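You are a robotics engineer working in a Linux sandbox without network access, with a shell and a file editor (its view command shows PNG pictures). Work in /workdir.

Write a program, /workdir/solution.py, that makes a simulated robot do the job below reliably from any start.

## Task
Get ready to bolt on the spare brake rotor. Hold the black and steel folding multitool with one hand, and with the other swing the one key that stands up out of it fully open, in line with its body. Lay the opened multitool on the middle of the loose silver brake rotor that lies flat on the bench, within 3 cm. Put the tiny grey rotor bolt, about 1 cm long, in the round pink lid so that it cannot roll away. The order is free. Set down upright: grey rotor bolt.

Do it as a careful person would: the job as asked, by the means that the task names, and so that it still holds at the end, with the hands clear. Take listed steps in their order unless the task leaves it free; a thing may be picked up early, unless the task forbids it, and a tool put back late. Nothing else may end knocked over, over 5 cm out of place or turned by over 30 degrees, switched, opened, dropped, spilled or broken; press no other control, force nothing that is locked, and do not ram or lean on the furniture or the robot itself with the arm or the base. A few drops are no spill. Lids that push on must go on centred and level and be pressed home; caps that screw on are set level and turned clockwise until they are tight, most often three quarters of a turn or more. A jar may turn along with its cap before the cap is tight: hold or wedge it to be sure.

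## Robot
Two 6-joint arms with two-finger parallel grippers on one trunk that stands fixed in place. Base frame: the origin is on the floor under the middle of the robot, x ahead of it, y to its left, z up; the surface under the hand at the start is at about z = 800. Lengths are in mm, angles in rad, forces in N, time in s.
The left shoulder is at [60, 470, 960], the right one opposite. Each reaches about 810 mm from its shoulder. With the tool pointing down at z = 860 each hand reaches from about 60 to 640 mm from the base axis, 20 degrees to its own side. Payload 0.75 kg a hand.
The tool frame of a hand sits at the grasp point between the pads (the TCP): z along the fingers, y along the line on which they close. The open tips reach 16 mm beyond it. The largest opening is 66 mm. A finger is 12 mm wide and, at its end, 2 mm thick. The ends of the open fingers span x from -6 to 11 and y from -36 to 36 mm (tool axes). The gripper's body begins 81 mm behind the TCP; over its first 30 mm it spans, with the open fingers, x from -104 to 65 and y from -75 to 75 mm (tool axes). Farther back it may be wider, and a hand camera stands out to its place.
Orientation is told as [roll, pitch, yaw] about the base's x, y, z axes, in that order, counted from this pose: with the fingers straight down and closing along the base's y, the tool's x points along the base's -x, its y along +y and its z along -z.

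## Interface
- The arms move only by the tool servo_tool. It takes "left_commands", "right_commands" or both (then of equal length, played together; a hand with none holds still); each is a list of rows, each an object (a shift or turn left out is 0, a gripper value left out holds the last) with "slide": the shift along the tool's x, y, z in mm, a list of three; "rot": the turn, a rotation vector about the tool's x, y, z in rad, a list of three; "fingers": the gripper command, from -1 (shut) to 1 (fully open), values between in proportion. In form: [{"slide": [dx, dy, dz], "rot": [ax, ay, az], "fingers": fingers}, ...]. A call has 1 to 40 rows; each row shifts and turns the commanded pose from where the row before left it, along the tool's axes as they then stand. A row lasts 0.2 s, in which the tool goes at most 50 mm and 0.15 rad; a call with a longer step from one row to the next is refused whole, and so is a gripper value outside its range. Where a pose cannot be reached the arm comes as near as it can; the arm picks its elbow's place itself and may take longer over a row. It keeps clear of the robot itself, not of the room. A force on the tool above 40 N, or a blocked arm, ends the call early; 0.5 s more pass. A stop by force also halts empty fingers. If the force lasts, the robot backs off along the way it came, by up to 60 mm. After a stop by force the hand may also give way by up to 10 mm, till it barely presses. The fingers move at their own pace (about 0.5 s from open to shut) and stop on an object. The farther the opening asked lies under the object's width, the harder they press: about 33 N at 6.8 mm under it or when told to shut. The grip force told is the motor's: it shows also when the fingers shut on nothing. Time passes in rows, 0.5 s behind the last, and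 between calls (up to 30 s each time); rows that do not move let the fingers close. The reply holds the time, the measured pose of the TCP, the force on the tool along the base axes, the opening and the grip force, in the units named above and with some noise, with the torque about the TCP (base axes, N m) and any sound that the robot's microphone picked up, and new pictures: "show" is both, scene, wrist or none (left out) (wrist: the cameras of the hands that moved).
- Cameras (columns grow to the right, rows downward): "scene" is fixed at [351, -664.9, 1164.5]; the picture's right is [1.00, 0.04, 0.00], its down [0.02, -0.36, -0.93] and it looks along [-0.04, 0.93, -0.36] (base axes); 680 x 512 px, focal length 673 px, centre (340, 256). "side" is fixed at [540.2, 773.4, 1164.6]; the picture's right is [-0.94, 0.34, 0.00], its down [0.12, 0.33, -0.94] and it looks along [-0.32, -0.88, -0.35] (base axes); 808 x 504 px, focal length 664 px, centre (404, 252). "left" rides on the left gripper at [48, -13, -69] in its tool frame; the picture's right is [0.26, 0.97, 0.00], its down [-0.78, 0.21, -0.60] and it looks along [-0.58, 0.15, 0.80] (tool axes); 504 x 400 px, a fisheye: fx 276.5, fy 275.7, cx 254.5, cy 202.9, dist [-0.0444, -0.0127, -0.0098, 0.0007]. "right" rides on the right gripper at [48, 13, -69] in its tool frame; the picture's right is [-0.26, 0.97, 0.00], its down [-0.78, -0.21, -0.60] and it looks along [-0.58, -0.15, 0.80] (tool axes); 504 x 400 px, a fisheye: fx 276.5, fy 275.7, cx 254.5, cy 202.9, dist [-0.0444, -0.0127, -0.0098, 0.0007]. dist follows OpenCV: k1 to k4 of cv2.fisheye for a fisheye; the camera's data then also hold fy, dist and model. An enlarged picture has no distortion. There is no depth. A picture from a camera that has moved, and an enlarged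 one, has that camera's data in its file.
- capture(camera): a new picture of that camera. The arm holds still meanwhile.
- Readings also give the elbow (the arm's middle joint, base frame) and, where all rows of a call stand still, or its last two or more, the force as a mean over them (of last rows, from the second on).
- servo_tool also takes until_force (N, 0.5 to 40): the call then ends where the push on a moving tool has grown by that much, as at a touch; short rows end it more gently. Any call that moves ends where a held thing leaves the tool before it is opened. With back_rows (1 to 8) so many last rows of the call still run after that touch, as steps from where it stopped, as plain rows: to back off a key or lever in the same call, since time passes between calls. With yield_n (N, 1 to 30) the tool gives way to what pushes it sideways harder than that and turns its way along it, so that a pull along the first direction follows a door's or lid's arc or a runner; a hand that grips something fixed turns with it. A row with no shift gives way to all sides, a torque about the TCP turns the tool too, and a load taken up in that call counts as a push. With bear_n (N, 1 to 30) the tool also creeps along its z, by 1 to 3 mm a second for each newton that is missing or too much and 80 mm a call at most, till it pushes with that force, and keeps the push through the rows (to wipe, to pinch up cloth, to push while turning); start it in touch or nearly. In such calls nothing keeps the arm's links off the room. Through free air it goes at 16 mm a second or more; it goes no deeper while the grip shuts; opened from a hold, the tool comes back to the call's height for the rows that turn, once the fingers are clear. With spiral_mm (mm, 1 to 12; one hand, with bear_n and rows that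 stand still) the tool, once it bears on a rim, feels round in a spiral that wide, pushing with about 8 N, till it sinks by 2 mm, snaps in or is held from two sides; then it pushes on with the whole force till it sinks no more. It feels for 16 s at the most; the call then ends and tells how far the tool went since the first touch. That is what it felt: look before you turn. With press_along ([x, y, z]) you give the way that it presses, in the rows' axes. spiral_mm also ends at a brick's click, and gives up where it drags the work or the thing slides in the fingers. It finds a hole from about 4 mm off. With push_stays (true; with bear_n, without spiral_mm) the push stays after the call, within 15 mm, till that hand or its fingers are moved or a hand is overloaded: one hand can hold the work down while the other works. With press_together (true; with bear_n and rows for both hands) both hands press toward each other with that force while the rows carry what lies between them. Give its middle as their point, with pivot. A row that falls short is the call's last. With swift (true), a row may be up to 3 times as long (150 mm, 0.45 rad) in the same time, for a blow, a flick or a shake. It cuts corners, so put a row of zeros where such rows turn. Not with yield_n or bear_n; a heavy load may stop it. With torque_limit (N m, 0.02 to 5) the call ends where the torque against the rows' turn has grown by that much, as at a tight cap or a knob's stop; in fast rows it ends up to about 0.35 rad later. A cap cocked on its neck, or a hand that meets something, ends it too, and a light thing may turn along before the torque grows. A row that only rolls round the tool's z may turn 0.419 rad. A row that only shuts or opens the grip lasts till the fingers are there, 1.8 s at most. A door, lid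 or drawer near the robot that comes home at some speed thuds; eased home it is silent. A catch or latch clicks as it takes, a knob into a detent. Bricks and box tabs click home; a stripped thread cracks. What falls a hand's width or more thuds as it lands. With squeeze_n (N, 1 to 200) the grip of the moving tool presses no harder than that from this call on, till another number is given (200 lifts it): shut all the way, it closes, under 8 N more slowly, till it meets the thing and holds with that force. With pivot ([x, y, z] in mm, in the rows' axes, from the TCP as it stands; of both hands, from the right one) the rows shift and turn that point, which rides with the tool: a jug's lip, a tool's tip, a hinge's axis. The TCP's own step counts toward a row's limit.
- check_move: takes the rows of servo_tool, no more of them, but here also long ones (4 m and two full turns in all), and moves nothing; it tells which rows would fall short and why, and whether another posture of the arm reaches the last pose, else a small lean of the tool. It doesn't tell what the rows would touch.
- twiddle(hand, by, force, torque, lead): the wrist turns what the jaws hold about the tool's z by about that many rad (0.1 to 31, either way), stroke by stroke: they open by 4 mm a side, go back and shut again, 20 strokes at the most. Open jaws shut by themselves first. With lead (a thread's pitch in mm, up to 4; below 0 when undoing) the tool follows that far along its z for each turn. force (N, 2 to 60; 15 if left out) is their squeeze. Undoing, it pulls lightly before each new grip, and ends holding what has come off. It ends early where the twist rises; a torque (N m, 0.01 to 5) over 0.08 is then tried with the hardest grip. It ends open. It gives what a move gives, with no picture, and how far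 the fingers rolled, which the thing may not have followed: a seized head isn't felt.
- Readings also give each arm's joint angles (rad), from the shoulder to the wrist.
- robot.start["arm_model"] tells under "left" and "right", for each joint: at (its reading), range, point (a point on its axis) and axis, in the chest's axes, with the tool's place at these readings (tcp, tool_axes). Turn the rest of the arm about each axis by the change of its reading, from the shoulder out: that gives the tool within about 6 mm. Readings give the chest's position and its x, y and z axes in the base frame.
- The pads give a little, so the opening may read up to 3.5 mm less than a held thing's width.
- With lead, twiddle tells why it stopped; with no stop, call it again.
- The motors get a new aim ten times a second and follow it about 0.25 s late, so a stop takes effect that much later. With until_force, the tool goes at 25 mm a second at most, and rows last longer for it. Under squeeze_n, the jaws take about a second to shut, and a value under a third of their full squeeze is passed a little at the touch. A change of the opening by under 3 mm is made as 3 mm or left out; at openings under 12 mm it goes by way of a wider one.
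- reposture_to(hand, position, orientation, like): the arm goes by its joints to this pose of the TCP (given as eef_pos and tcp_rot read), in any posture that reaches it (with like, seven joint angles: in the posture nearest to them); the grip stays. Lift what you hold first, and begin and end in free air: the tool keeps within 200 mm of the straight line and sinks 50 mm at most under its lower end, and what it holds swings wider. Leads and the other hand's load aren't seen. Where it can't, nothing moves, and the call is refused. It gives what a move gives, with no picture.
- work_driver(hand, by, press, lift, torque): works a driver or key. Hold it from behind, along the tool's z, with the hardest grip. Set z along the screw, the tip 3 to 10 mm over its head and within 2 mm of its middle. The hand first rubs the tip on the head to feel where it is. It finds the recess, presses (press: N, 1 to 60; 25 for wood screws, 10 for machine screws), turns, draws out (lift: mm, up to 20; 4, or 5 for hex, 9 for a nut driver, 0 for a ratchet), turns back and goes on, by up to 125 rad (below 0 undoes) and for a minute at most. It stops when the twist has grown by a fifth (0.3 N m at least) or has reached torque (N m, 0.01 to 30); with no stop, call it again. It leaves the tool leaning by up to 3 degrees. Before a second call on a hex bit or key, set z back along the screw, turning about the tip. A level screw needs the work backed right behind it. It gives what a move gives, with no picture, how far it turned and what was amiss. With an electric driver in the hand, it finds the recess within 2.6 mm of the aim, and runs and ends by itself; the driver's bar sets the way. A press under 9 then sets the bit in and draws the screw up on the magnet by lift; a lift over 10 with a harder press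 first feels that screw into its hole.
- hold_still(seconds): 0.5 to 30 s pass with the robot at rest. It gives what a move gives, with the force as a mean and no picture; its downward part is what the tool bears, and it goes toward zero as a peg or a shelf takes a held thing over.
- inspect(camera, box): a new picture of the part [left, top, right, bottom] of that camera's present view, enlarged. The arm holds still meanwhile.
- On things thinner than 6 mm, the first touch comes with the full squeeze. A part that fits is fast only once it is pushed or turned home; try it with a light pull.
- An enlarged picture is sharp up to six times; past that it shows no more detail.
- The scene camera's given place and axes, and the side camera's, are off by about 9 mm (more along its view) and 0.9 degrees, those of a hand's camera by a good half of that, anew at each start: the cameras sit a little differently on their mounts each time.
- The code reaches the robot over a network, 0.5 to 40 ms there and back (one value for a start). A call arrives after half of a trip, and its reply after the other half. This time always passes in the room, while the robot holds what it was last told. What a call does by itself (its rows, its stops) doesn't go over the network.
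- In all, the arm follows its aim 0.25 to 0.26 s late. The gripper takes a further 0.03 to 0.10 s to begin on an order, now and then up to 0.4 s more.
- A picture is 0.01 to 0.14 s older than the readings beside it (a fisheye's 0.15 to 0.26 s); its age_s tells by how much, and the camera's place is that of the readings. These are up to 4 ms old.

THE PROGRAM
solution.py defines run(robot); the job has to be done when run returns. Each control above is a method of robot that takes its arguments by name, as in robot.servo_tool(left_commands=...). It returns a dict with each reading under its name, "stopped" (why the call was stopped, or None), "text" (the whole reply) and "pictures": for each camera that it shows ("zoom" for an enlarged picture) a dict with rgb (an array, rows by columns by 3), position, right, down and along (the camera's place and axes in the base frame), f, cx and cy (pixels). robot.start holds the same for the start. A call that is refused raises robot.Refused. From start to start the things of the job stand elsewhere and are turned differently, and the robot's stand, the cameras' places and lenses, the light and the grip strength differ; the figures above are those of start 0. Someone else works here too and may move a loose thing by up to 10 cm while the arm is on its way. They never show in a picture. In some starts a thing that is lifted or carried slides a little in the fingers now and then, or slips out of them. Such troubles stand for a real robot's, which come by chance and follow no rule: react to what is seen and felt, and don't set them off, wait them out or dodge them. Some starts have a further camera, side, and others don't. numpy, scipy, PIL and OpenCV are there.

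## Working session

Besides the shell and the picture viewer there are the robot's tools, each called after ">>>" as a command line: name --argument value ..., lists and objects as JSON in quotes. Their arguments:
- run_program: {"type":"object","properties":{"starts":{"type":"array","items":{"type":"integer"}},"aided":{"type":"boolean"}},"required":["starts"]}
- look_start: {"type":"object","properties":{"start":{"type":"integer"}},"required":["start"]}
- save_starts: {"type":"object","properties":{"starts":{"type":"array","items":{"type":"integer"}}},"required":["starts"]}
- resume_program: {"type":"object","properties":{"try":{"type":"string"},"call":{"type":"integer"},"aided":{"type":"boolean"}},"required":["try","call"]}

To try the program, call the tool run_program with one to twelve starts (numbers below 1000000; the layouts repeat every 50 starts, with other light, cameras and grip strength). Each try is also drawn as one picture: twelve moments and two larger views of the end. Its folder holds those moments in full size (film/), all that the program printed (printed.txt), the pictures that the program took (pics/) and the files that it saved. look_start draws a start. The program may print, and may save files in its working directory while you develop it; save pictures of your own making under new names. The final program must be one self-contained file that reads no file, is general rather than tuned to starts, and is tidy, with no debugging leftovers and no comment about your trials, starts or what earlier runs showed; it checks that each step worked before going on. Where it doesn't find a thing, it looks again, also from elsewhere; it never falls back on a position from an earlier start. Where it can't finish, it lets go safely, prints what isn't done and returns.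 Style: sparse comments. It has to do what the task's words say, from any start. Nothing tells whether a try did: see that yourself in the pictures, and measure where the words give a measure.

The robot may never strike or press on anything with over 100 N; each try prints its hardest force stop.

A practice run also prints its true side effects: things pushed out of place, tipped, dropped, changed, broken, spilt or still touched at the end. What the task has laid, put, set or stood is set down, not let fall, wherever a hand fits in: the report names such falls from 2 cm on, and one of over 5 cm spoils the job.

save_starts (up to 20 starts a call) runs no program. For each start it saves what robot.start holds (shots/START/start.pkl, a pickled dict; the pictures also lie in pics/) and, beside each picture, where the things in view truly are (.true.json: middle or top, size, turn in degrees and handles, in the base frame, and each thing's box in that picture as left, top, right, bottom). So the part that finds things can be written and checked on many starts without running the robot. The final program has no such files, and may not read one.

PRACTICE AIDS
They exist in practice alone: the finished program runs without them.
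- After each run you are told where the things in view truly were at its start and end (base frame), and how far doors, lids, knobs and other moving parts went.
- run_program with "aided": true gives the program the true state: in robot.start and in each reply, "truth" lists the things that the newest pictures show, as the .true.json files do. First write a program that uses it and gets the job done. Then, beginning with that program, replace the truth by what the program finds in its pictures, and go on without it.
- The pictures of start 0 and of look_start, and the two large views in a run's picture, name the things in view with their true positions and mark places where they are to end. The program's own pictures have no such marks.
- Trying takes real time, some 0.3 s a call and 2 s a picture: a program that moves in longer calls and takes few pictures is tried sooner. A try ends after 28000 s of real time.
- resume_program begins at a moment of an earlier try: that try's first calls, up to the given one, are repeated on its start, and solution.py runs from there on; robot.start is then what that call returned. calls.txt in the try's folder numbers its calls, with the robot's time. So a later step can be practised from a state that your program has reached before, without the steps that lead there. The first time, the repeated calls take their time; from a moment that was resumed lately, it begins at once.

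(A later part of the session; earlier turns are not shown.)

```bash
cd /workdir && ls && wc -l src/*.py && cat build.sh && cat src/a_geom.py
```

```text
__pycache__
_dev.py
build.sh
cal.pkl
devlib.py
edlib.py
ev.sh
fing.pkl
kin.pkl
lg.sh
mont.py
o1.txt
o2.txt
pics
runs
shots
solution.py
src
src_old
start0
summ.py
t1.py
t10.py
t11.py
t12.py
t13.py
t2.py
t3.py
t4.py
t5.py
t6.py
t7.py
t8.py
t9.py
tm.py
v
vlib.py
vw.py
   70 src/a_geom.py
  289 src/b_view.py
  249 src/c_arm.py
    1 src/cheat.py
  498 src/d_job.py
   21 src/e1.py
   21 src/e10.py
   27 src/e11.py
   23 src/e2.py
   27 src/e3.py
   21 src/e4.py
   26 src/e5.py
   24 src/e6.py
   12 src/e7.py
   96 src/e8.py
   22 src/e9.py
    1 src/nobolt.py
   85 src/x_arm.py
   44 src/x_base.py
   18 src/x_kin.py
  122 src/z_spy.py
 1697 total
#!/bin/bash
cd /workdir/src; cat $(for n in "$@"; do echo $n.py; done) > ../solution.py; python3 -m py_compile ../solution.py
import cv2
import numpy as np
from scipy.spatial.transform import Rotation

BENCH = 800.0
UP = np.array([0.0, 0.0, 1.0])
TOOL_DOWN = np.diag([-1.0, 1.0, -1.0])
rad = np.radians
norm = np.linalg.norm


def turn(vector):
    return cv2.Rodrigues(np.asarray(vector, float))[0]


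def turn_of(matrix):
    return Rotation.from_matrix(matrix).as_rotvec()


def unit(vector):
    return np.asarray(vector, float) / norm(vector)


def wrap(angle):
    return (angle + np.pi) % (2 * np.pi) - np.pi


def heading(angle):
    return np.array([np.cos(angle), np.sin(angle), 0.0])


def bearing(vector):
    return np.arctan2(vector[1], vector[0])


class Pose:
    def __init__(self, p=(0, 0, 0), R=np.eye(3)):
        self.p, self.R = np.array(p, float), np.array(R, float)

    def __call__(self, points):
        return np.asarray(points, float) @ self.R.T + self.p

    def __matmul__(self, other):
        return Pose(self(other.p), self.R @ other.R)

    def inverse(self):
        return Pose(-self.R.T @ self.p, self.R.T)

    def moved(self, shift):
        return Pose(self.p + shift, self.R)

    @property
    def yaw(self):
        return bearing(self.R[:, 0])

    @property
    def tilt(self):
        return np.arccos(np.clip(self.R[2, 2], -1, 1))


def on_bench(point):
    return np.array([point[0], point[1], BENCH])


def apart(a, b):
    return norm(np.subtract(a, b)[..., :2], axis=-1)


def flat(p, yaw=0.0):
    return Pose(p, turn(UP * yaw))
```

```bash
cd /workdir && cat src/b_view.py
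```

```text
# ---------------------------------------------------------------- pictures

class View:
    """A picture with its camera."""

    def __init__(self, data, camera=None):
        self.rgb = data["rgb"]
        self.h, self.w = self.rgb.shape[:2]
        self.camera = camera or Pose(data["position"], np.transpose([data["right"], data["down"], data["along"]]))
        self.f = np.array([data["f"], data.get("fy", data["f"])], float)
        self.centre = np.array([data["cx"], data["cy"]], float) - 0.5
        self.dist = data["dist"] if data.get("model") == "fisheye" else None
        r, g, b = np.moveaxis(np.log(self.rgb.astype(np.float32) + 8), -1, 0)
        self.tones = np.dstack([(r + g + b) / 3, b - r, r + b - 2 * g])  # light, grey, pink
        self.smooth = cv2.GaussianBlur(self.tones, (0, 0), 0.8)

    @property
    def eye(self):
        return self.camera.p

    def project(self, points):
        c = (np.asarray(points, float) - self.eye) @ self.camera.R
        if self.dist is None:
            return self.centre + self.f * c[..., :2] / np.maximum(c[..., 2:], 1.0)
        r = np.maximum(norm(c[..., :2], axis=-1, keepdims=True), 1e-9)
        angle = np.minimum(np.arctan2(r, c[..., 2:]), 1.3)
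        bent = angle * (1 + sum(k * angle ** (2 * i + 2) for i, k in enumerate(self.dist)))
        return self.centre + self.f * c[..., :2] * bent / r

    def ray(self, pixel):
        d = (np.asarray(pixel, float) - self.centre) / self.f
        if self.dist is not None:
            d = cv2.fisheye.undistortPoints(d.reshape(1, 1, 2), np.eye(3), np.array(self.dist, float)).ravel()
        return self.camera.R @ unit(np.append(d, 1.0))

    def inside(self, pixels, margin=2):
        u, v = pixels[..., 0], pixels[..., 1]
        ok = (u > margin) & (v > margin) & (u < self.w - 1 - margin) & (v < self.h - 1 - margin)
        if self.dist is not None:
            ok &= norm((pixels - self.centre) / self.f, axis=-1) < 0.9
        return ok

    def scale(self, point):
        """Pixels for a millimetre at that point."""
        d = np.asarray(point, float) - self.eye
        return self.f[0] / (norm(d) if self.dist is not None else max(d @ self.camera.R[:, 2], 1.0))


def sample(image, pixels, mode=cv2.INTER_LINEAR):
    pixels = np.asarray(pixels, np.float32)
    grid = pixels.reshape(len(pixels), -1, 2)
    out = cv2.remap(image, grid, None, mode, borderMode=cv2.BORDER_REPLICATE)
    return out.reshape(pixels.shape[:-1] + image.shape[2:])


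# ---------------------------------------------------------------- shapes, as lists of convex parts

WOOD, BLACK, STEEL, GREY, PINK, HIDDEN = range(6)
TONES = np.array([[0, 0, 0], [-0.8, 0.55, 0.1], [0.3, 0.45, 0.05], [0, 0.55, 0.1], [-0.2, 0.15, 1.1], [0, 0, 0]],
                 np.float32)
TONE_WEIGHT = np.array([1.0, 2.5, 1.5], np.float32)


def ring(centre, axis, radius, n=20):
    axis = unit(axis)
    u = unit(np.cross(axis, UP if abs(axis[2]) < 0.9 else [1.0, 0, 0]))
    a = np.linspace(0, 2 * np.pi, n, endpoint=False)[:, None]
    return np.asarray(centre, float) + radius * (np.cos(a) * u + np.sin(a) * np.cross(axis, u))


def rod(a, b, radius, n=20):
    axis = np.subtract(b, a)
    return np.vstack([ring(a, axis, radius, n), ring(b, axis, radius, n)])


def block(xs, ys, zs):
    return np.array([[x, y, z] for x in xs for y in ys for z in zs], float)


# The multitool's frame: x toward the hinge of the standing key, z up, origin in the middle of the body.
HINGE = np.array([31.0, 8.1, 0.0])
KEY_LENGTH = 50.0


def key_way(angle):
    return np.array([-np.cos(angle), 0.0, np.sin(angle)])


def key_part(angle):
    return rod(HINGE + 6 * key_way(angle), HINGE + KEY_LENGTH * key_way(angle), 2.2, 10), STEEL


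def multitool_parts(angle=None):
    parts = []
    for side in (-1, 1):
        ys = (side * 16.6, side * 19.5)
        parts += [(block((x, x + 13.5), ys, (-5.8, 5.8)), BLACK) for x in np.arange(-27, 27, 13.5)]
        for x in (-31, 31):
            parts.append((rod([x, ys[0], 0], [x, ys[1], 0], 7.0), BLACK))
            parts.append((rod([x, ys[1], 0], [x, side * 20.9, 0], 4.2), STEEL))
    for slot, radius in enumerate((1.65, 2.2, 2.25, 2.75, None, 1.35)):
        y, x = 5.4 * slot - 13.5, -31 if slot % 2 else 31
        parts.append((rod([x, y - 2.3, 0], [x, y + 2.3, 0], 5.9), STEEL))
        parts.append((rod([-x, y - 2.5, 0], [-x, y + 2.5, 0], 4.0), BLACK))
        if radius:
            ends = np.sign(x) * np.linspace(25, -18, 4)
            parts += [(rod([a, y, 0], [b, y, 0], radius, 8), STEEL) for a, b in zip(ends, ends[1:])]
    return parts + ([] if angle is None else [key_part(angle)])


BOLT_FOOT, BOLT_LYING = 8.6, 4.7  # the height of its head's middle
BOLT_HEAD = ((-1.4, 3.6), (-0.8, 4.3), (0.0, 4.5), (1.0, 4.2), (1.8, 3.5), (2.3, 2.6))


class Thing:
    """rests: how it may lie on the bench. cell: the grain of a search. freedom: the error that a search leaves.
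    wobble: the error of its tilt as a picture tells it.
    bulk: what the hands keep off, as rings of (middle, inner radius, outer radius, height)."""

    def __init__(self, name, parts, rests, cell, freedom, wobble, bulk):
        self.name, self.parts, self.rests, self.cell = name, parts, rests, cell
        self.freedom, self.wobble, self.bulk = freedom, wobble, bulk
        self.corners = np.vstack([points for points, _ in parts])
        self.radius = norm(self.corners, axis=1).max()


LID = Thing("pink lid", [(rod(0 * UP, 12 * UP, 97.5, 72), PINK)], [Pose()], 3.0, [20, 20, 12, .08, .08, .001], 0.025,
            [(0 * UP, 86, 98, 12)])
ROTOR = Thing("brake rotor", [(rod(0 * UP, 2 * UP, 80, 72), GREY), (ring(2.0 * UP, UP, 62.6, 48), WOOD),
                              (ring(2.1 * UP, UP, 30, 32), GREY), (ring(2.2 * UP, UP, 17), WOOD)],
              [Pose()], 2.5, [20, 20, 12, .08, .08, .001], 0.01, [(0 * UP, 0, 80, 2)])
MULTITOOL = Thing("multitool", multitool_parts(), [flat(7 * UP, yaw) for yaw in rad(np.arange(0, 180, 10))], 1.3,
                  [6, 6, 6, .05, .05, .1], 0.03, [([x, 0, 0], 0, 26, 14) for x in (-20, 20)] + [(HINGE, 0, 20, 55)])
BOLT = Thing("bolt", [(rod(-BOLT_FOOT * UP, -UP, 2.3), GREY),
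                      (np.vstack([ring(z * UP, UP, r, 24) for z, r in BOLT_HEAD]), GREY), (ring(2.4 * UP, UP, 1.8, 12), BLACK)],
             [Pose(BOLT_FOOT * UP)] + [flat(BOLT_LYING * UP, yaw) @ Pose(R=turn([0, rad(74), 0])) for yaw in rad(np.arange(0, 360, 30))],
             0.6, [3, 3, 3, .1, .1, .4], None, [(0 * UP, 0, 15, 16)])


def finger_parts(width, start, end, stuff):
    """A stretch of both fingers in the hand's frame, whose origin lies midway between their ends."""
    finger = np.vstack([block((-4.85 - 0.364 * d, 4.85 + 0.171 * d), (0.102 * d, 1.7 + 0.514 * d), (-d,)) for d in (start, end)])
    return [((finger + [0, width / 2 - 0.2, 0]) * [1, side, 1], stuff) for side in (-1, 1)]


def placed(parts, pose):
    return [(pose(points), stuff) for points, stuff in parts]


def paint(parts, eye, project, shape):
    """Index of the nearest part at each pixel (-1: none), and each part's outline."""
    index = np.full(shape, -1, np.int16)
    hulls = {}
    for i in np.argsort([-norm(points.mean(0) - eye) for points, _ in parts]):
        pixels = np.clip(project(parts[i][0]), -3000, 3000)
        hulls[i] = cv2.convexHull(pixels.astype(np.float32), returnPoints=False).ravel()
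        cv2.fillConvexPoly(index, np.round(pixels[hulls[i]] * 8).astype(np.int32), int(i), shift=3)
    return index, hulls


def edges(view, parts, ground=WOOD, spacing=3.0):
    """Visible borders between unlike stuffs: points in space, outward normals in the picture, tone steps."""
    index, hulls = paint(parts, view.eye, view.project, (view.h, view.w))
    stuffs = np.array([stuff for _, stuff in parts] + [ground])
    points, ahead, owner = [], [], []
    for i, hull in hulls.items():
        loop = parts[i][0][np.append(hull, hull[0])]
        run = np.append(0, np.cumsum(norm(np.diff(view.project(loop), axis=0), axis=1)))
        if stuffs[i] == HIDDEN or not spacing < run[-1] < 20000:
            continue
        at = np.arange(spacing / 2, run[-1], spacing)
        points.append(np.stack([np.interp(at, run, c) for c in loop.T], -1))
        ahead.append(np.stack([np.interp(at + 0.2, run, c) for c in loop.T], -1))
        owner.append(np.full(len(at), i))
    if not points:
        return np.zeros((0, 3)), np.zeros((0, 2)), np.zeros((0, 3))
    points, owner = np.vstack(points), np.concatenate(owner)
    pixels = view.project(points)
    along = view.project(np.vstack(ahead)) - pixels
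    normals = along[:, ::-1] * [1, -1] / np.maximum(norm(along, axis=1, keepdims=True), 1e-9)
    inner = sample(index, pixels - normals, cv2.INTER_NEAREST)
    outer = stuffs[sample(index, pixels + 2.5 * normals, cv2.INTER_NEAREST)]
    keep = view.inside(pixels, 4) & (inner == owner) & (outer != stuffs[owner]) & (outer != HIDDEN)
    return points[keep], normals[keep], (TONES[outer] - TONES[stuffs[owner]])[keep]


def match_edges(view, points, normals, steps, reach):
    """Offset of the best fitting tone step along each normal, and its strength (1: as expected)."""
    offsets = np.arange(-reach - 2, reach + 3)
    profile = sample(view.smooth, view.project(points)[:, None] + offsets[:, None] * normals[:, None])
    weights = steps * TONE_WEIGHT ** 2
    profile = np.einsum("nkc,nc->nk", profile, weights / np.sum(weights * steps, 1, keepdims=True))
    rise = profile[:, 2:] - profile[:, :-2]
    favour = np.exp(-0.5 * (offsets[2:-2] / (0.8 * reach)) ** 2)
    best = np.argmax(np.minimum(rise[:, 1:-1], 0.8) * favour + 0.01 * rise[:, 1:-1], 1) + 1
    a, b, c = (rise[np.arange(len(best)), best + k] for k in (-1, 0, 1))
    fine = np.clip(0.5 * (c - a) / np.maximum(2 * b - a - c, 1e-3), -1, 1)
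    return offsets[best + 1] + fine, 2 * b


def fit(view, parts, pose, freedom, slack, hidden=(), ground=WOOD):
    """Moves the shape onto the picture's edges. freedom: expected error of x, y, z and of three turns;
    slack: that error in pixels. Returns the pose and the share of its edges that were found."""
    first, freedom, share = pose, np.array(freedom, float), 0.0
    for reach in np.geomspace(np.clip(slack, 4, 30), 1.8, 7).round().astype(int):
        points, normals, steps = edges(view, placed(parts, pose) + list(hidden), ground)
        if len(points) < 12:
            return pose, 0.0
        offset, strength = match_edges(view, points, normals, steps, reach)
        arm, pixels = points - pose.p, view.project(points)
        moves = [*np.eye(3), *(np.cross(axis, arm) for axis in np.eye(3))]
        slope = np.stack([np.sum((view.project(points + 0.01 * m) - pixels) * normals, 1) for m in moves], 1) * 100
        gone = np.append(pose.p - first.p, turn_of(pose.R @ first.R.T))
        step = np.zeros(6)
        for spread in (reach, reach / 2, reach / 3, reach / 4):
            miss = offset - slope @ step
            weight = np.clip(strength, 0, 1) / (1 + (miss / max(spread, 0.7)) ** 2) ** 2 / max(reach, 3)
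            step = np.linalg.solve(slope.T @ (slope * weight[:, None]) + np.diag(freedom ** -2.0),
                                   slope.T @ (offset * weight) - gone / freedom ** 2)
        pose = Pose(pose.p + step[:3], turn(step[3:]) @ pose.R)
        share = np.mean((np.abs(offset - slope @ step) < 1.5) & (strength > 0.3))
    return pose, share


def search(view, parts, rests, centre, radius, cell, hidden=(), count=1, ground=WOOD):
    """Likely poses of a shape within radius of centre, as (score, pose). rests: the ways in which it may lie."""
    shapes = [placed(parts, rest.moved(centre)) for rest in rests]
    level = np.vstack([points for points, _ in shapes[0]])[:, 2].mean()

    def from_above(points):
        return (view.eye + (points - view.eye) * (level - view.eye[2]) / (points[:, 2:] - view.eye[2]) - centre)[:, :2] / cell

    outlines = [from_above(np.vstack([points for points, _ in shape])) for shape in shapes]
    rim = np.ceil(np.abs(np.vstack(outlines)).max(0)).astype(int) + 5
    span = rim + int(radius / cell)
    xs, ys = np.meshgrid(*(centre[k] + cell * np.arange(-span[k], span[k] + 1) for k in (0, 1)))
    pixels = view.project(np.dstack([xs, ys, np.full(xs.shape, level)]))
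    seen = view.inside(pixels)
    if hidden:
        seen &= sample(paint(hidden, view.eye, view.project, (view.h, view.w))[0], pixels, cv2.INTER_NEAREST) < 0
    if seen.sum() < 50:
        return []
    image = sample(cv2.GaussianBlur(view.tones, (0, 0), max(0.3, 0.3 * cell * view.scale(centre))), pixels)
    image = np.where(seen[..., None], image - np.median(image[seen], 0), 0).astype(np.float32)
    image = cv2.GaussianBlur(image * TONE_WEIGHT, (0, 0), 1.0)
    tones = TONES[[stuff for _, stuff in parts] + [ground]] * TONE_WEIGHT
    scores = []
    for shape, outline in zip(shapes, outlines):
        low, high = np.floor(outline.min(0)).astype(int) - 4, np.ceil(outline.max(0)).astype(int) + 4
        index, _ = paint(shape, view.eye, lambda points: from_above(points) - low, (high - low + 1)[::-1])
        pattern = cv2.GaussianBlur(tones[index], (0, 0), 1.0)
        (left, top), (right, bottom) = rim + low, 2 * span - rim + high + 1
        area = image[top:bottom, left:right]
        gain = cv2.matchTemplate(area, pattern, cv2.TM_CCOEFF) / np.sum((pattern - pattern.mean((0, 1))) ** 2)
        scores.append(np.clip(gain / 0.7, 0, 1) * cv2.matchTemplate(area, pattern, cv2.TM_CCOEFF_NORMED))
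    best, turned = np.max(scores, 0), np.argmax(scores, 0)
    found = []
    for _ in range(count):
        row, column = np.unravel_index(np.argmax(best), best.shape)
        shift = cell * (np.array([column, row]) - int(radius / cell))
        found.append((best[row, column], rests[turned[row, column]].moved(centre + np.append(shift, 0))))
        cv2.circle(best, (int(column), int(row)), int(rim.min()), 0, -1)
    return found


def levelled(pose):
    """The correction of the world that lays this pose flat on the bench."""
    lean = turn(np.cross(pose.R[:, 2], UP))
    return Pose(on_bench(pose.p) - lean @ pose.p, lean)


def key_angle(view, body):
    """How far the key is open, and how clearly its two flanks show."""
    angles = rad(np.arange(45, 188, 1.0))
    ways = np.array([key_way(angle) for angle in angles])[:, None]
    along = np.append(np.arange(12, KEY_LENGTH, 2.0), KEY_LENGTH + np.arange(3, 10, 2.0))
    axis = body(HINGE + along[:, None] * ways)
    across = np.cross(ways @ body.R.T, axis - view.eye)
    across /= norm(across, axis=-1, keepdims=True)
    offsets = np.arange(-3.6, 3.7, 0.4)
    pixels = view.project(axis[:, :, None] + offsets[:, None] * across[:, :, None])
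    profile = sample(view.smooth, pixels) * TONE_WEIGHT
    steps = norm(profile[:, :, 2:] - profile[:, :, :-2], axis=-1) * view.inside(pixels[:, :, 1:-1])
    flanks = np.minimum(np.minimum(steps[..., 1:6].max(-1), steps[..., -6:-1].max(-1)), 0.4) / 0.4
    score = flanks[:, along < KEY_LENGTH].mean(1) - 0.4 * flanks[:, along > KEY_LENGTH].mean(1)
    score = np.convolve(score, [0.25, 0.5, 0.25], "same")
    return angles[np.argmax(score)], score.max()
```

```bash
cd /workdir && cat src/c_arm.py
```

```text
# ---------------------------------------------------------------- arms

class Trouble(Exception):
    """A step did not work."""


TOOL_ON_ARM = turn([0, np.pi / 2, 0])
TIPS = Pose([4.0, 0.0, 16.0])
WIDE = 66.0
CRUISE = BENCH + 90
FINE = (1.3, 0.5, 1.0)
JOINT_LAG = np.array([0.003, 0.018, 0.008, 0.004, 0.005, 0.004])
JOINT_STIFFNESS = np.array([250.0, 300.0, 300.0, 60.0, 60.0, 60.0]) * 1000
HOUSING = np.vstack([block((55,), (-25, 25), (-78,)), block((64,), (-25, 25), (-100,)), block((-25, 25), (-75, 75), (-85,)),
                     block((-105,), (-25, 25), (-118,)), block((-117,), (-25, 25), (-138,))])


def hand_axes(yaw, tilt=0.0):
    """Fingers down, then leant by tilt toward the heading yaw, which is the side away from the hand's camera."""
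    return turn(UP * yaw) @ TOOL_DOWN @ turn([0, -tilt, 0])


def backed(hand, distance):
    return hand.moved(-distance * hand.R[:, 2])


class Arm:
    """Moves the hand's frame, making up for the joints' friction and for the error of the readings."""

    def __init__(self, robot, name):
        self.robot, self.name = robot, name
        model = robot.start["arm_model"][name]
        shoulder, elbow, wrist, tcp = np.array([*(model["point"][k] for k in (1, 3, 5)), model["tcp"]])
        self.shoulder = shoulder + robot.start["chest position"]
        self.links = norm(elbow - shoulder), norm(wrist - elbow), norm(tcp - wrist)
        self.errors = np.zeros(10)  # of the six joints' readings, the camera's three angles and the hand's height
        self.doubt = np.diag(np.append(rad([1, 1, 1.3, 2, 2, 2, 0.5, 0.5, 0.5]), 1.0) ** 2)
        self.read(robot.start)
        self.reset()
        self.lens = View(robot.start["pictures"][name])
        self.mount = self.hand.inverse() @ self.lens.camera
        self.aligned = False
        self.load = self.held = self.other = None

    def reset(self):
        self.aim, self.lags = self.tcp, np.array([-JOINT_LAG, JOINT_LAG])

    def read(self, reply):
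        axes = Rotation.from_euler("xyz", reply[self.name + "_tcp_rot"]).as_matrix() @ TOOL_DOWN
        self.tcp = Pose(reply[self.name + "_eef_pos"], axes)
        self.q = self.joints(self.tcp)
        self.width = reply[self.name + "_gripper_width"]

    def hand_with(self, errors):
        return (self.tcp_at(self.q + errors[:6]) @ TIPS).moved(errors[9] * UP)

    def camera_with(self, errors):
        return self.hand_with(errors) @ Pose(R=turn(errors[6:9])) @ self.mount

    @property
    def hand(self):
        return self.hand_with(self.errors)

    @property
    def camera(self):
        return self.camera_with(self.errors)

    def azimuth(self, point):
        return bearing(point - self.shoulder)

    def joints(self, tcp):
        upper, fore, hand = self.links
        span = tcp.p - hand * tcp.R[:, 2] - self.shoulder
        reach = np.clip(norm(span), 50, upper + fore - 4)
        swing = bearing(span)
        lift = np.arcsin(span[2] / norm(span)) + np.arccos((upper ** 2 + reach ** 2 - fore ** 2) / (2 * upper * reach))
        elbow = np.arccos((reach ** 2 - upper ** 2 - fore ** 2) / (2 * upper * fore))
        w = (turn(UP * swing) @ turn([0, elbow - lift, 0])).T @ tcp.R @ TOOL_ON_ARM.T
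        wrist = np.arctan2(w[1, 0], -w[2, 0]), np.arccos(np.clip(w[0, 0], -1, 1)), np.arctan2(w[0, 1], w[0, 2])
        return np.array([swing, lift, elbow, *wrist])

    def tcp_at(self, q):
        upper, fore, hand = self.links
        a = turn(UP * q[0]) @ turn([0, -q[1], 0])
        b = a @ turn([0, q[2], 0])
        axes = b @ turn([q[3], 0, 0]) @ turn([0, q[4], 0]) @ turn([q[5], 0, 0]) @ TOOL_ON_ARM
        return Pose(self.shoulder + upper * a[:, 0] + fore * b[:, 0] + hand * axes[:, 2], axes)

    def slopes(self, q):
        """How the tool shifts with each joint."""
        return np.array([self.tcp_at(q + step).p - self.tcp_at(q - step).p for step in np.eye(6) / 2000]) * 1000

    def miss(self, q):
        """The turns of the three large joints that would bring the tool to where q puts it."""
        return np.append(np.linalg.solve(self.slopes(q)[:3].T, self.tcp_at(q).p - self.tcp.p), np.zeros(3))

    def strain(self, hand):
        """0 for an easy pose, 1 at the edge of what the arm can hold well."""
        tcp = hand @ TIPS.inverse()
        reach = norm(tcp.p - self.links[2] * tcp.R[:, 2] - self.shoulder)
        twist, pitch, roll = np.abs(self.joints(tcp)[3:])
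        return max(0, (reach - 520) / 70, (240 - reach) / 80, (twist - 1.1) / 0.5, (0.6 - pitch) / 0.35,
                   (pitch - 1.6) / 0.2, (roll - 2.6) / 0.3)

    def send(self, aims, opening=None):
        rows = []
        for aim, width in zip(aims, np.broadcast_to(opening, len(aims))):
            step = self.aim.inverse() @ aim
            spin = turn_of(step.R)
            n = int(max(norm(step.p) / 49, norm(spin) / 0.148)) + 1
            fingers = {} if width is None else {"fingers": float(np.clip(2 * width / WIDE - 1, -1, 1))}
            rows += [{"slide": (turn(-spin * k / n) @ step.p / n).tolist(), "rot": (spin / n).tolist(), **fingers}
                     for k in range(n)]
            self.aim = aim
        for i in range(0, len(rows), 40):
            reply = self.robot.servo_tool(**{self.name + "_commands": rows[i:i + 40]})
            self.read(reply)
            self.other.read(reply)
            if reply["stopped"]:
                self.reset()
                self.other.reset()
                raise Trouble(f"the {self.name} arm {reply['stopped']}")

    def follow(self, hands, opening=None, push=None, trim=False):
        """Each joint's aim leads it by the lag that its friction causes. Moves without a push teach these lags."""
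        q, lead, aims = self.q, self.lags.mean(0), []
        for hand in hands:
            before, q = q, self.joints(hand.moved(-self.errors[9] * UP) @ TIPS.inverse()) - self.errors[:6]
            lead = np.clip(lead + (30 * self.miss(q) if trim else 10 * (q - before)), *self.lags)
            loaded = q if push is None else q + self.slopes(q) @ push / JOINT_STIFFNESS
            aims.append(self.tcp_at(loaded + lead))
        self.send(aims + [aims[-1], self.tcp_at(loaded + self.lags.mean(0))], opening)
        if push is None:
            self.lags += 0.8 * (lead == self.lags) * np.clip(self.miss(q), -0.012, 0.012)
            self.lags.sort(0)

    def path(self, start, goal, speed=30.0):
        def split(hand):
            lean = np.cross(-UP, hand.R[:, 2])
            lean *= np.arccos(np.clip(-hand.R[2, 2], -1, 1)) / max(norm(lean), 1e-9)
            ahead = self.azimuth(backed(hand, 200).p)
            yaw = bearing((turn(-lean) @ hand.R @ TOOL_DOWN)[:, 0])
            return np.array([*hand.p, *(turn(-yaw * UP) @ lean), ahead + wrap(yaw - ahead)])

        a = split(start)
        d = split(goal) - a
        n = int(1.4 * max(norm(d[:3]) / speed, norm(d[3:]) / 0.12)) + 2
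        shares = (1 - np.cos(np.pi * np.arange(1, n + 1) / n)) / 2
        return [Pose(s[:3], turn(UP * s[6]) @ turn(s[3:6]) @ TOOL_DOWN) for s in a + shares[:, None] * d]

    def go(self, goal, speed=30.0, opening=None, within=6.0):
        """within: the error allowed along the hand's x, y and z."""
        self.follow(self.path(self.hand, goal, speed), opening)
        for _ in range(12):
            error = (goal.p - self.hand.p) @ goal.R
            off = np.abs(error) > within
            if not off.any():
                return
            if off[0] or off[2] or abs(error[1]) > 2.5:
                self.follow([goal], trim=True)
            else:
                self.send([self.aim.moved(error[1] * self.aim.R[:, 1])] * 2)
        if norm(goal.p - self.hand.p) > 3 * np.max(within):
            raise Trouble(f"the {self.name} hand does not get to its place")

    def travel(self, goal, opening=WIDE):
        """Goes there clear of all that stands on the bench, leaving and arriving along the fingers."""
        def high(hand):
            return backed(hand, max(0, CRUISE - hand.p[2]) / -hand.R[2, 2])

        if self.hand.p[2] < CRUISE - 10:
            self.go(high(self.hand), within=12)
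        self.go(high(goal), opening=opening)
        if goal.p[2] < CRUISE:
            self.go(goal, 20, within=3)

    def park(self):
        goal = Pose([280, 0.87 * self.shoulder[1], BENCH + 200], hand_axes(0))
        if norm(goal.p - self.hand.p) > 20:
            self.travel(goal)

    def facing(self, point, distance, tilt=0.15):
        """An easy pose that points at the point from that far."""
        poses = [backed(Pose(point, hand_axes(self.azimuth(point), t)), distance) for t in np.arange(tilt, 0.95, 0.05)]
        return min(poses, key=lambda pose: max(self.strain(pose), 0.3))

    def grip(self, *openings):
        self.send([self.aim] * len(openings), openings)

    def relax(self):
        self.follow([self.hand], push=0 * UP)

    def touch_down(self, goal):
        """Lowers the hand at goal till it meets something."""
        self.go(goal.moved(6 * UP), 6, within=1.5)
        for depth in np.arange(-4.5, 14, 1.5):
            self.follow([goal.moved(-depth * UP)], push=0 * UP)
            if self.hand.p[2] - goal.p[2] + depth > 3.2:
                return self.relax()
        raise Trouble(f"the {self.name} hand finds nothing to set its load on")

    def fingers(self):
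        return placed(finger_parts(self.width - 1, -1, 62, HIDDEN), self.hand)

    def look(self, point, radius):
        """A picture from the hand's camera, enlarged as far as the radius round the point allows."""
        lens = self.lens
        lens.camera = self.camera
        half = max(1.05 * lens.scale(point) * radius, 30)
        if half > 125:
            return View(self.robot.capture(camera=self.name)["pictures"][self.name], lens.camera)
        middle = np.clip(lens.project(point), half, [lens.w - half, lens.h - half])
        box = [int(x) for x in (*(middle - half), *(middle + half))]
        return View(self.robot.inspect(camera=self.name, box=box)["pictures"]["zoom"], lens.camera)

    def find_own_tips(self):
        """Corrects the camera's place on the hand."""
        hand = self.hand
        view = self.look(hand.p, self.width / 2 + 8)
        parts = finger_parts(self.width, 0, 24, BLACK) + finger_parts(self.width, 22, 60, HIDDEN)
        fits = [fit(view, parts, hand @ Pose([x, y, 0]), [8, 8, 8, .002, .002, .002], 30)
                for x, y in ((0, 0), (6, 6), (6, -6), (-6, 6), (-6, -6))]
        tips, share = max(fits, key=lambda found: found[1])
        if share < 0.6:
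            raise Trouble(f"the {self.name} camera does not make out its fingers")
        self.mount = tips.inverse() @ view.camera

    def learn(self, seen, height, wobble):
        """A Kalman step on the arm's errors, from a thing that lies level at that height, seen so by the camera."""
        def miss(errors):
            pose = self.camera_with(errors) @ seen
            return np.append(pose.R[:2, 2], pose.p[2] - height)

        self.doubt[9, 9] += 1.0
        now = miss(self.errors)
        slope = np.transpose([miss(self.errors + step) - now for step in np.eye(10) / 1e4]) * 1e4
        noise = np.array([wobble, wobble, norm(seen.p) / 200])
        weight = np.linalg.inv(slope @ self.doubt @ slope.T + np.diag(noise ** 2))
        if now @ weight @ now < 25:
            gain = self.doubt @ slope.T @ weight
            self.errors -= gain @ now
            self.doubt -= gain @ slope @ self.doubt

    def feel_floor(self, goal, height):
        """Learns how high the hand is, by a light touch of the open fingers on a surface at that height."""
        self.touch_down(goal)
        self.errors[9] += height - self.hand(block((-4.85, 4.85), (-self.width / 2, self.width / 2), (0,)))[:, 2].min()
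```

```bash
cd /workdir && sed -n 1,260p src/d_job.py
```

```text
# ---------------------------------------------------------------- finding things

class Bench:
    """Knows where the things were last seen, and looks for them."""

    def __init__(self, robot):
        self.known, self.leads, self.key_seen = {}, {}, False
        self.survey(View(robot.start["pictures"]["scene"]))

    def survey(self, view):
        tiles = [on_bench([x, y]) for x in (300, 440, 580) for y in np.arange(-420, 430, 140)]
        tiles = [tile for tile in tiles if view.inside(view.project(tile), -60)]
        for thing, rests in ((LID, None), (ROTOR, None), (MULTITOOL, None), (BOLT, BOLT.rests[:1])):
            found = [f for tile in tiles
                     for f in search(view, thing.parts, rests or thing.rests, tile, 75, 1.7 * thing.cell, count=2)]
            poses = []
            for score, pose in sorted(found, key=lambda f: -f[0]):
                if score > 0.2 and all(apart(pose.p, other.p) > max(thing.radius, 50) for other in poses):
                    poses.append(pose)
            if poses and thing is LID:
                pose, share = fit(view, LID.parts, poses[0], [50, 50, 30, .03, .03, .001], 16)
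                if share > 0.5:
                    view.camera, poses[0] = levelled(pose) @ view.camera, levelled(pose) @ pose
            self.leads[thing] = [pose.p for pose in poses[:5]]
            if poses:
                self.known[thing] = poses[0]

    def floor(self, thing, point):
        """What the thing lies on at that point, and the height of that."""
        for under, stuff in ((LID, PINK), (ROTOR, WOOD)):
            if thing in (BOLT, MULTITOOL) and under in self.known and apart(point, self.known[under].p) < under.radius - 4:
                return stuff, BENCH + 2
        return WOOD, BENCH

    def spot(self, arm, thing, guess, radius):
        """The thing's pose, if the arm's camera now shows it within radius of guess."""
        ground, height = self.floor(thing, guess)
        centre, hidden = np.append(guess[:2], height), arm.fingers() + self.load_parts(arm)
        wide = arm.look(centre, thing.radius + radius)
        cell = max(thing.cell, min(2 * thing.cell, 0.8 / wide.scale(centre)))
        lifts = [0] if thing is BOLT else [0, -4, 4] if arm.aligned else [0, -7, 7, -14, 14]
        found = [(score, rest, lift) for lift in lifts
                 for score, rest in search(wide, thing.parts, thing.rests, centre + lift * UP, radius, cell, hidden, 4, ground)]
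        for score, rest, lift in sorted(found, key=lambda f: -f[0])[:4]:
            if score < 0.25:
                break
            view = arm.look(rest.p, thing.radius + 8) if radius > thing.radius / 2 else wide
            slack = view.scale(rest.p) * (cell + 0.05 * thing.radius + 0.5)
            pose, share = self.settle(view, thing, rest, slack, hidden, ground)
            if share > (0.35 if thing is BOLT and score > 0.65 else 0.45 if thing is MULTITOOL else 0.55):
                self.known[thing] = self.laid(arm, thing, view.camera.inverse() @ pose, rest.moved(-lift * UP))
                return self.known[thing]

    def settle(self, view, thing, rest, slack, hidden, ground):
        """The best fit near rest. The multitool looks much the same from both ends; its keys tell which is which."""
        if thing is not MULTITOOL:
            return fit(view, thing.parts, rest, thing.freedom, slack, hidden, ground)
        fits = [fit(view, thing.parts, rest @ flat([0, aside, 0], yaw), thing.freedom, slack, hidden)
                for aside in (0, -4.5, 4.5) for yaw in (0, -0.07, 0.07)]
        fits.sort(key=lambda found: -found[1])
        ends = [fit(view, thing.parts, pose @ flat(0 * UP, end), thing.freedom, 6, hidden)
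                for pose, _ in fits[:3] for end in (0, np.pi)]
        last = self.known.get(thing, rest)
        trust = 0.06 if self.key_seen and apart(last.p, rest.p) < 30 else 0
        return max(ends, key=lambda found: found[1] + 0.2 * key_angle(view, found[0])[1] + trust * np.cos(found[0].yaw - last.yaw))

    def laid(self, arm, thing, seen, rest):
        """The pose that the camera sees, put along its ray onto the bench."""
        if thing.wobble and not arm.load:
            arm.learn(seen, rest.p[2], thing.wobble)
        pose, eye = arm.camera @ seen, arm.camera.p
        yaw = bearing(pose.R[:, 2]) - rest.yaw if rest.tilt > 1 else pose.yaw - rest.yaw
        return Pose(eye + (pose.p - eye) * (rest.p[2] - eye[2]) / (pose.p[2] - eye[2]), turn(yaw * UP) @ rest.R)

    def track(self, arm, thing, pose):
        """The pose, mended by a close look if that shows the thing well."""
        view = arm.look(pose.p, thing.radius + 8)
        seen, share = fit(view, thing.parts, pose, [2, 2, 2, .1, .1, .1], 2.5 * view.scale(pose.p), arm.fingers(),
                          self.floor(thing, pose.p)[0])
        return seen if share > 0.45 else pose

    def load_parts(self, arm):
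        if not arm.load:
            return []
        return [((arm.hand @ arm.held)(arm.load.corners), HIDDEN)]

    def find(self, arm, thing):
        """Looks where the thing was last seen, then at its other likely places, then all over the bench."""
        last = [self.known[thing].p] if thing in self.known else []
        grid = [on_bench([x, y]) for y in np.arange(-360, 361, 144) for x in (330, 500)]
        grid.sort(key=lambda point: apart(point, (last or [arm.shoulder])[0]))
        for guess in last + self.leads[thing][1:] + grid:
            view_point = arm.facing(on_bench(guess), 190, 0.15 if thing is BOLT else 0.5)
            if arm.strain(view_point) < 1:
                arm.travel(view_point)
                pose = self.spot(arm, thing, guess, 35) or self.spot(arm, thing, guess, 115)
                if pose:
                    return pose
        raise Trouble(f"the {thing.name} is not to be found")

    def follow_up(self, arm, thing, radius=12):
        pose = self.spot(arm, thing, self.known[thing].p, radius)
        if not pose:
            raise Trouble(f"the {thing.name} is no longer where it was")
        return pose

    def key(self, arm):
        """How far the multitool's key is open, as the arm's camera now shows it."""
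        body = self.follow_up(arm, MULTITOOL, 30)
        view = arm.look(body(HINGE / 2), 72)
        angle, clarity = key_angle(view, body)
        if clarity < 0.5:
            self.key_seen = False
            raise Trouble("the key is not to be seen")
        self.key_seen = True
        return angle

    def align(self, arm, thing):
        """Learns how the hand truly stands, from several views of a round thing."""
        if arm.aligned:
            return
        if thing in self.known:
            arm.travel(arm.facing(self.known[thing].p, 190, 0.5))
        arm.find_own_tips()
        point = self.find(arm, thing).p
        for aside, tilt in ((-1.0, 0.6), (0, 0.75), (1.0, 0.6)):
            views = [backed(Pose(point, hand_axes(arm.azimuth(point) + share * aside, tilt)), 165) for share in (1, 0.7, 0.4, 0)]
            arm.travel(min(views, key=lambda hand: max(arm.strain(hand), 0.7)))
            point = self.follow_up(arm, thing, 35).p
        arm.aligned = True

    def gap(self, points, skip=()):
        """The least distance of these points from the things on the bench and from the robot's own plate."""
        gaps = [np.maximum(points[:, 0] - 195, points[:, 2] - BENCH - 48)]
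        for thing, pose in self.known.items():
            for middle, inner, outer, height in () if thing in skip else thing.bulk:
                away = apart(points, pose(middle))
                gaps.append(np.maximum(np.maximum(away - outer, inner - away), points[:, 2] - BENCH - height))
        return np.min(gaps)

    def cost(self, arm, hand, opening, skip=(), load=np.zeros((0, 3))):
        """Under 1 for a pose that the arm holds well and that keeps the hand and its load clear."""
        fingers = np.vstack([points for d in (0, 30) for points, _ in finger_parts(opening, d, d + 15, BLACK)])
        housing = hand(HOUSING)
        gap = min(self.gap(np.vstack([hand(fingers), housing, load]), skip), housing[:, 2].min() - BENCH - 4)
        return max(arm.strain(hand), 1 - (gap - 3) / 12)


# ---------------------------------------------------------------- the job

ROUNDS = 8
HOLD_TILT = rad(43)
KEY_OPEN = rad(176)
CROSS, FORK = 40.0, 18.0  # the openings for the key's first and last stretch


def body_grip(body, along=-22.0, yaw=0.0, tilt=HOLD_TILT):
    return Pose(body([along, 0, -2.5]), hand_axes(body.yaw + yaw, tilt))


def key_cross(body, angle, gap=0.0):
    """The flat of one finger across the upright key, that far behind it."""
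    axes = turn([0, rad(8), 0]) @ hand_axes(np.pi / 2, rad(48))
    behind = gap + 1 + 9 * abs(np.sin(angle - rad(92)))
    return body @ Pose(HINGE + 41 * key_way(angle), axes) @ Pose([0, behind - CROSS / 2, 12])


def key_fork(body, angle, gap=0.0):
    """The end of one finger on the leaning key, square to its way and that far behind it."""
    lean, way = np.interp(angle, rad([100, 180]), rad([3, 16])), key_way(angle + np.pi / 2)
    axes = turn(rad(27) * way) @ turn([0, lean, 0]) @ hand_axes(np.pi / 2)
    return body @ Pose(HINGE + 39 * key_way(angle) - (2.2 + gap) * way, axes) @ Pose([-0.7, -FORK / 2, 0])


def bolt_grip(bolt, yaw, tilt, clearance=1.0):
    """The head between the fingers' ends, toward their lower corners, which stay that far over the floor."""
    lean = np.sin(tilt)
    height = BOLT_FOOT if bolt.tilt < 1 else BOLT_LYING
    depth = (height - clearance + 2.5 * lean ** 2 - 4.85 * abs(lean)) / np.cos(tilt)
    return Pose(bolt.p, hand_axes(yaw, tilt)) @ Pose([-2.5 * lean, 0, depth if clearance == 0 else min(depth, 4.5)])


class Job:
    def __init__(self, robot):
        self.left, self.right = Arm(robot, "left"), Arm(robot, "right")
        self.left.other, self.right.other = self.right, self.left
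        self.bench = Bench(robot)

    def use(self, arm):
        """Clears the bench for this arm."""
        arm.other.park()
        self.bench.align(arm, ROTOR if arm is self.left else LID)
        return arm

    def close_in(self, arm, thing, grip_for, opening, stages):
        """Brings the open fingers near the thing, looking again at each stage."""
        arm.travel(backed(grip_for(self.bench.known[thing]), stages[0]), opening)
        pose = self.bench.follow_up(arm, thing, 30)
        for distance in stages[1:]:
            arm.go(backed(grip_for(pose), distance), 12, within=2.5)
            pose = self.bench.follow_up(arm, thing, 8)
        return pose

    def take(self, arm, thing, pose, least, most):
        held = arm.hand.inverse() @ pose
        arm.grip(*np.linspace(arm.width, most, 4)[1:], (least + most) / 2, least, 0, 0)
        if not least < arm.width < most:
            raise Trouble(f"the fingers did not get the {thing.name}")
        arm.load, arm.held = thing, Pose(held.p * [1, 0, 1], held.R)

    def check_hold(self, arm):
        """Sees how the load now sits in the fingers."""
        thing = arm.load
        if arm.width < 3:
            raise Trouble(f"the {thing.name} slipped out")
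        pose = self.bench.track(arm, thing, arm.hand @ arm.held)
        change = (arm.hand @ arm.held).inverse() @ pose
        if norm(change.p) > 3.5 or norm(turn_of(change.R)[:2 if thing is BOLT else 3]) > 2 * (thing.wobble or 0.09):
            arm.held = arm.hand.inverse() @ pose

    def carry(self, arm, goal):
        """Takes the load, low over the bench and round what stands there, to above the hand's goal."""
        def raised(hand):
            return hand.moved((BENCH + 21 - (hand @ arm.held)(arm.load.corners)[:, 2].min()) * UP)

        def route(aside):
            hands = arm.path(start, end, 20)
            way = np.cross(UP, end.p - start.p) / max(apart(end.p, start.p), 1)
            return [raised(hand.moved(aside * np.sin(np.pi * (k + 1) / len(hands)) * way)) for k, hand in enumerate(hands)]

        def cost(hands):
            return max(self.bench.cost(arm, hand, arm.width, [arm.load], (hand @ arm.held)(arm.load.corners[::9]))
                       for hand in hands)

        start, end = raised(arm.hand), raised(goal)
        if norm(start.p - arm.hand.p) > 6:
            arm.go(start, 6, within=4)
        arm.follow(min((route(aside) for aside in (0, 40, -40, 80, -80, 120, -120)), key=lambda r: max(cost(r), 0.7)))
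        self.check_hold(arm)

    def put_down(self, arm, goal):
        arm.touch_down(goal)
        self.release(arm)

    def release(self, arm):
        if arm.load:
            self.bench.known[arm.load] = arm.hand @ arm.held
        arm.load = None
        arm.grip(*(arm.width + np.array([4, 8, 16, 16])))

    def recover(self):
        """Sets down whatever is held and gets both hands clear."""
        for arm in (self.right, self.left):
            for step in (self.lower_load, self.release, Arm.park):
                try:
                    step(arm)
                except Trouble:
                    pass
```

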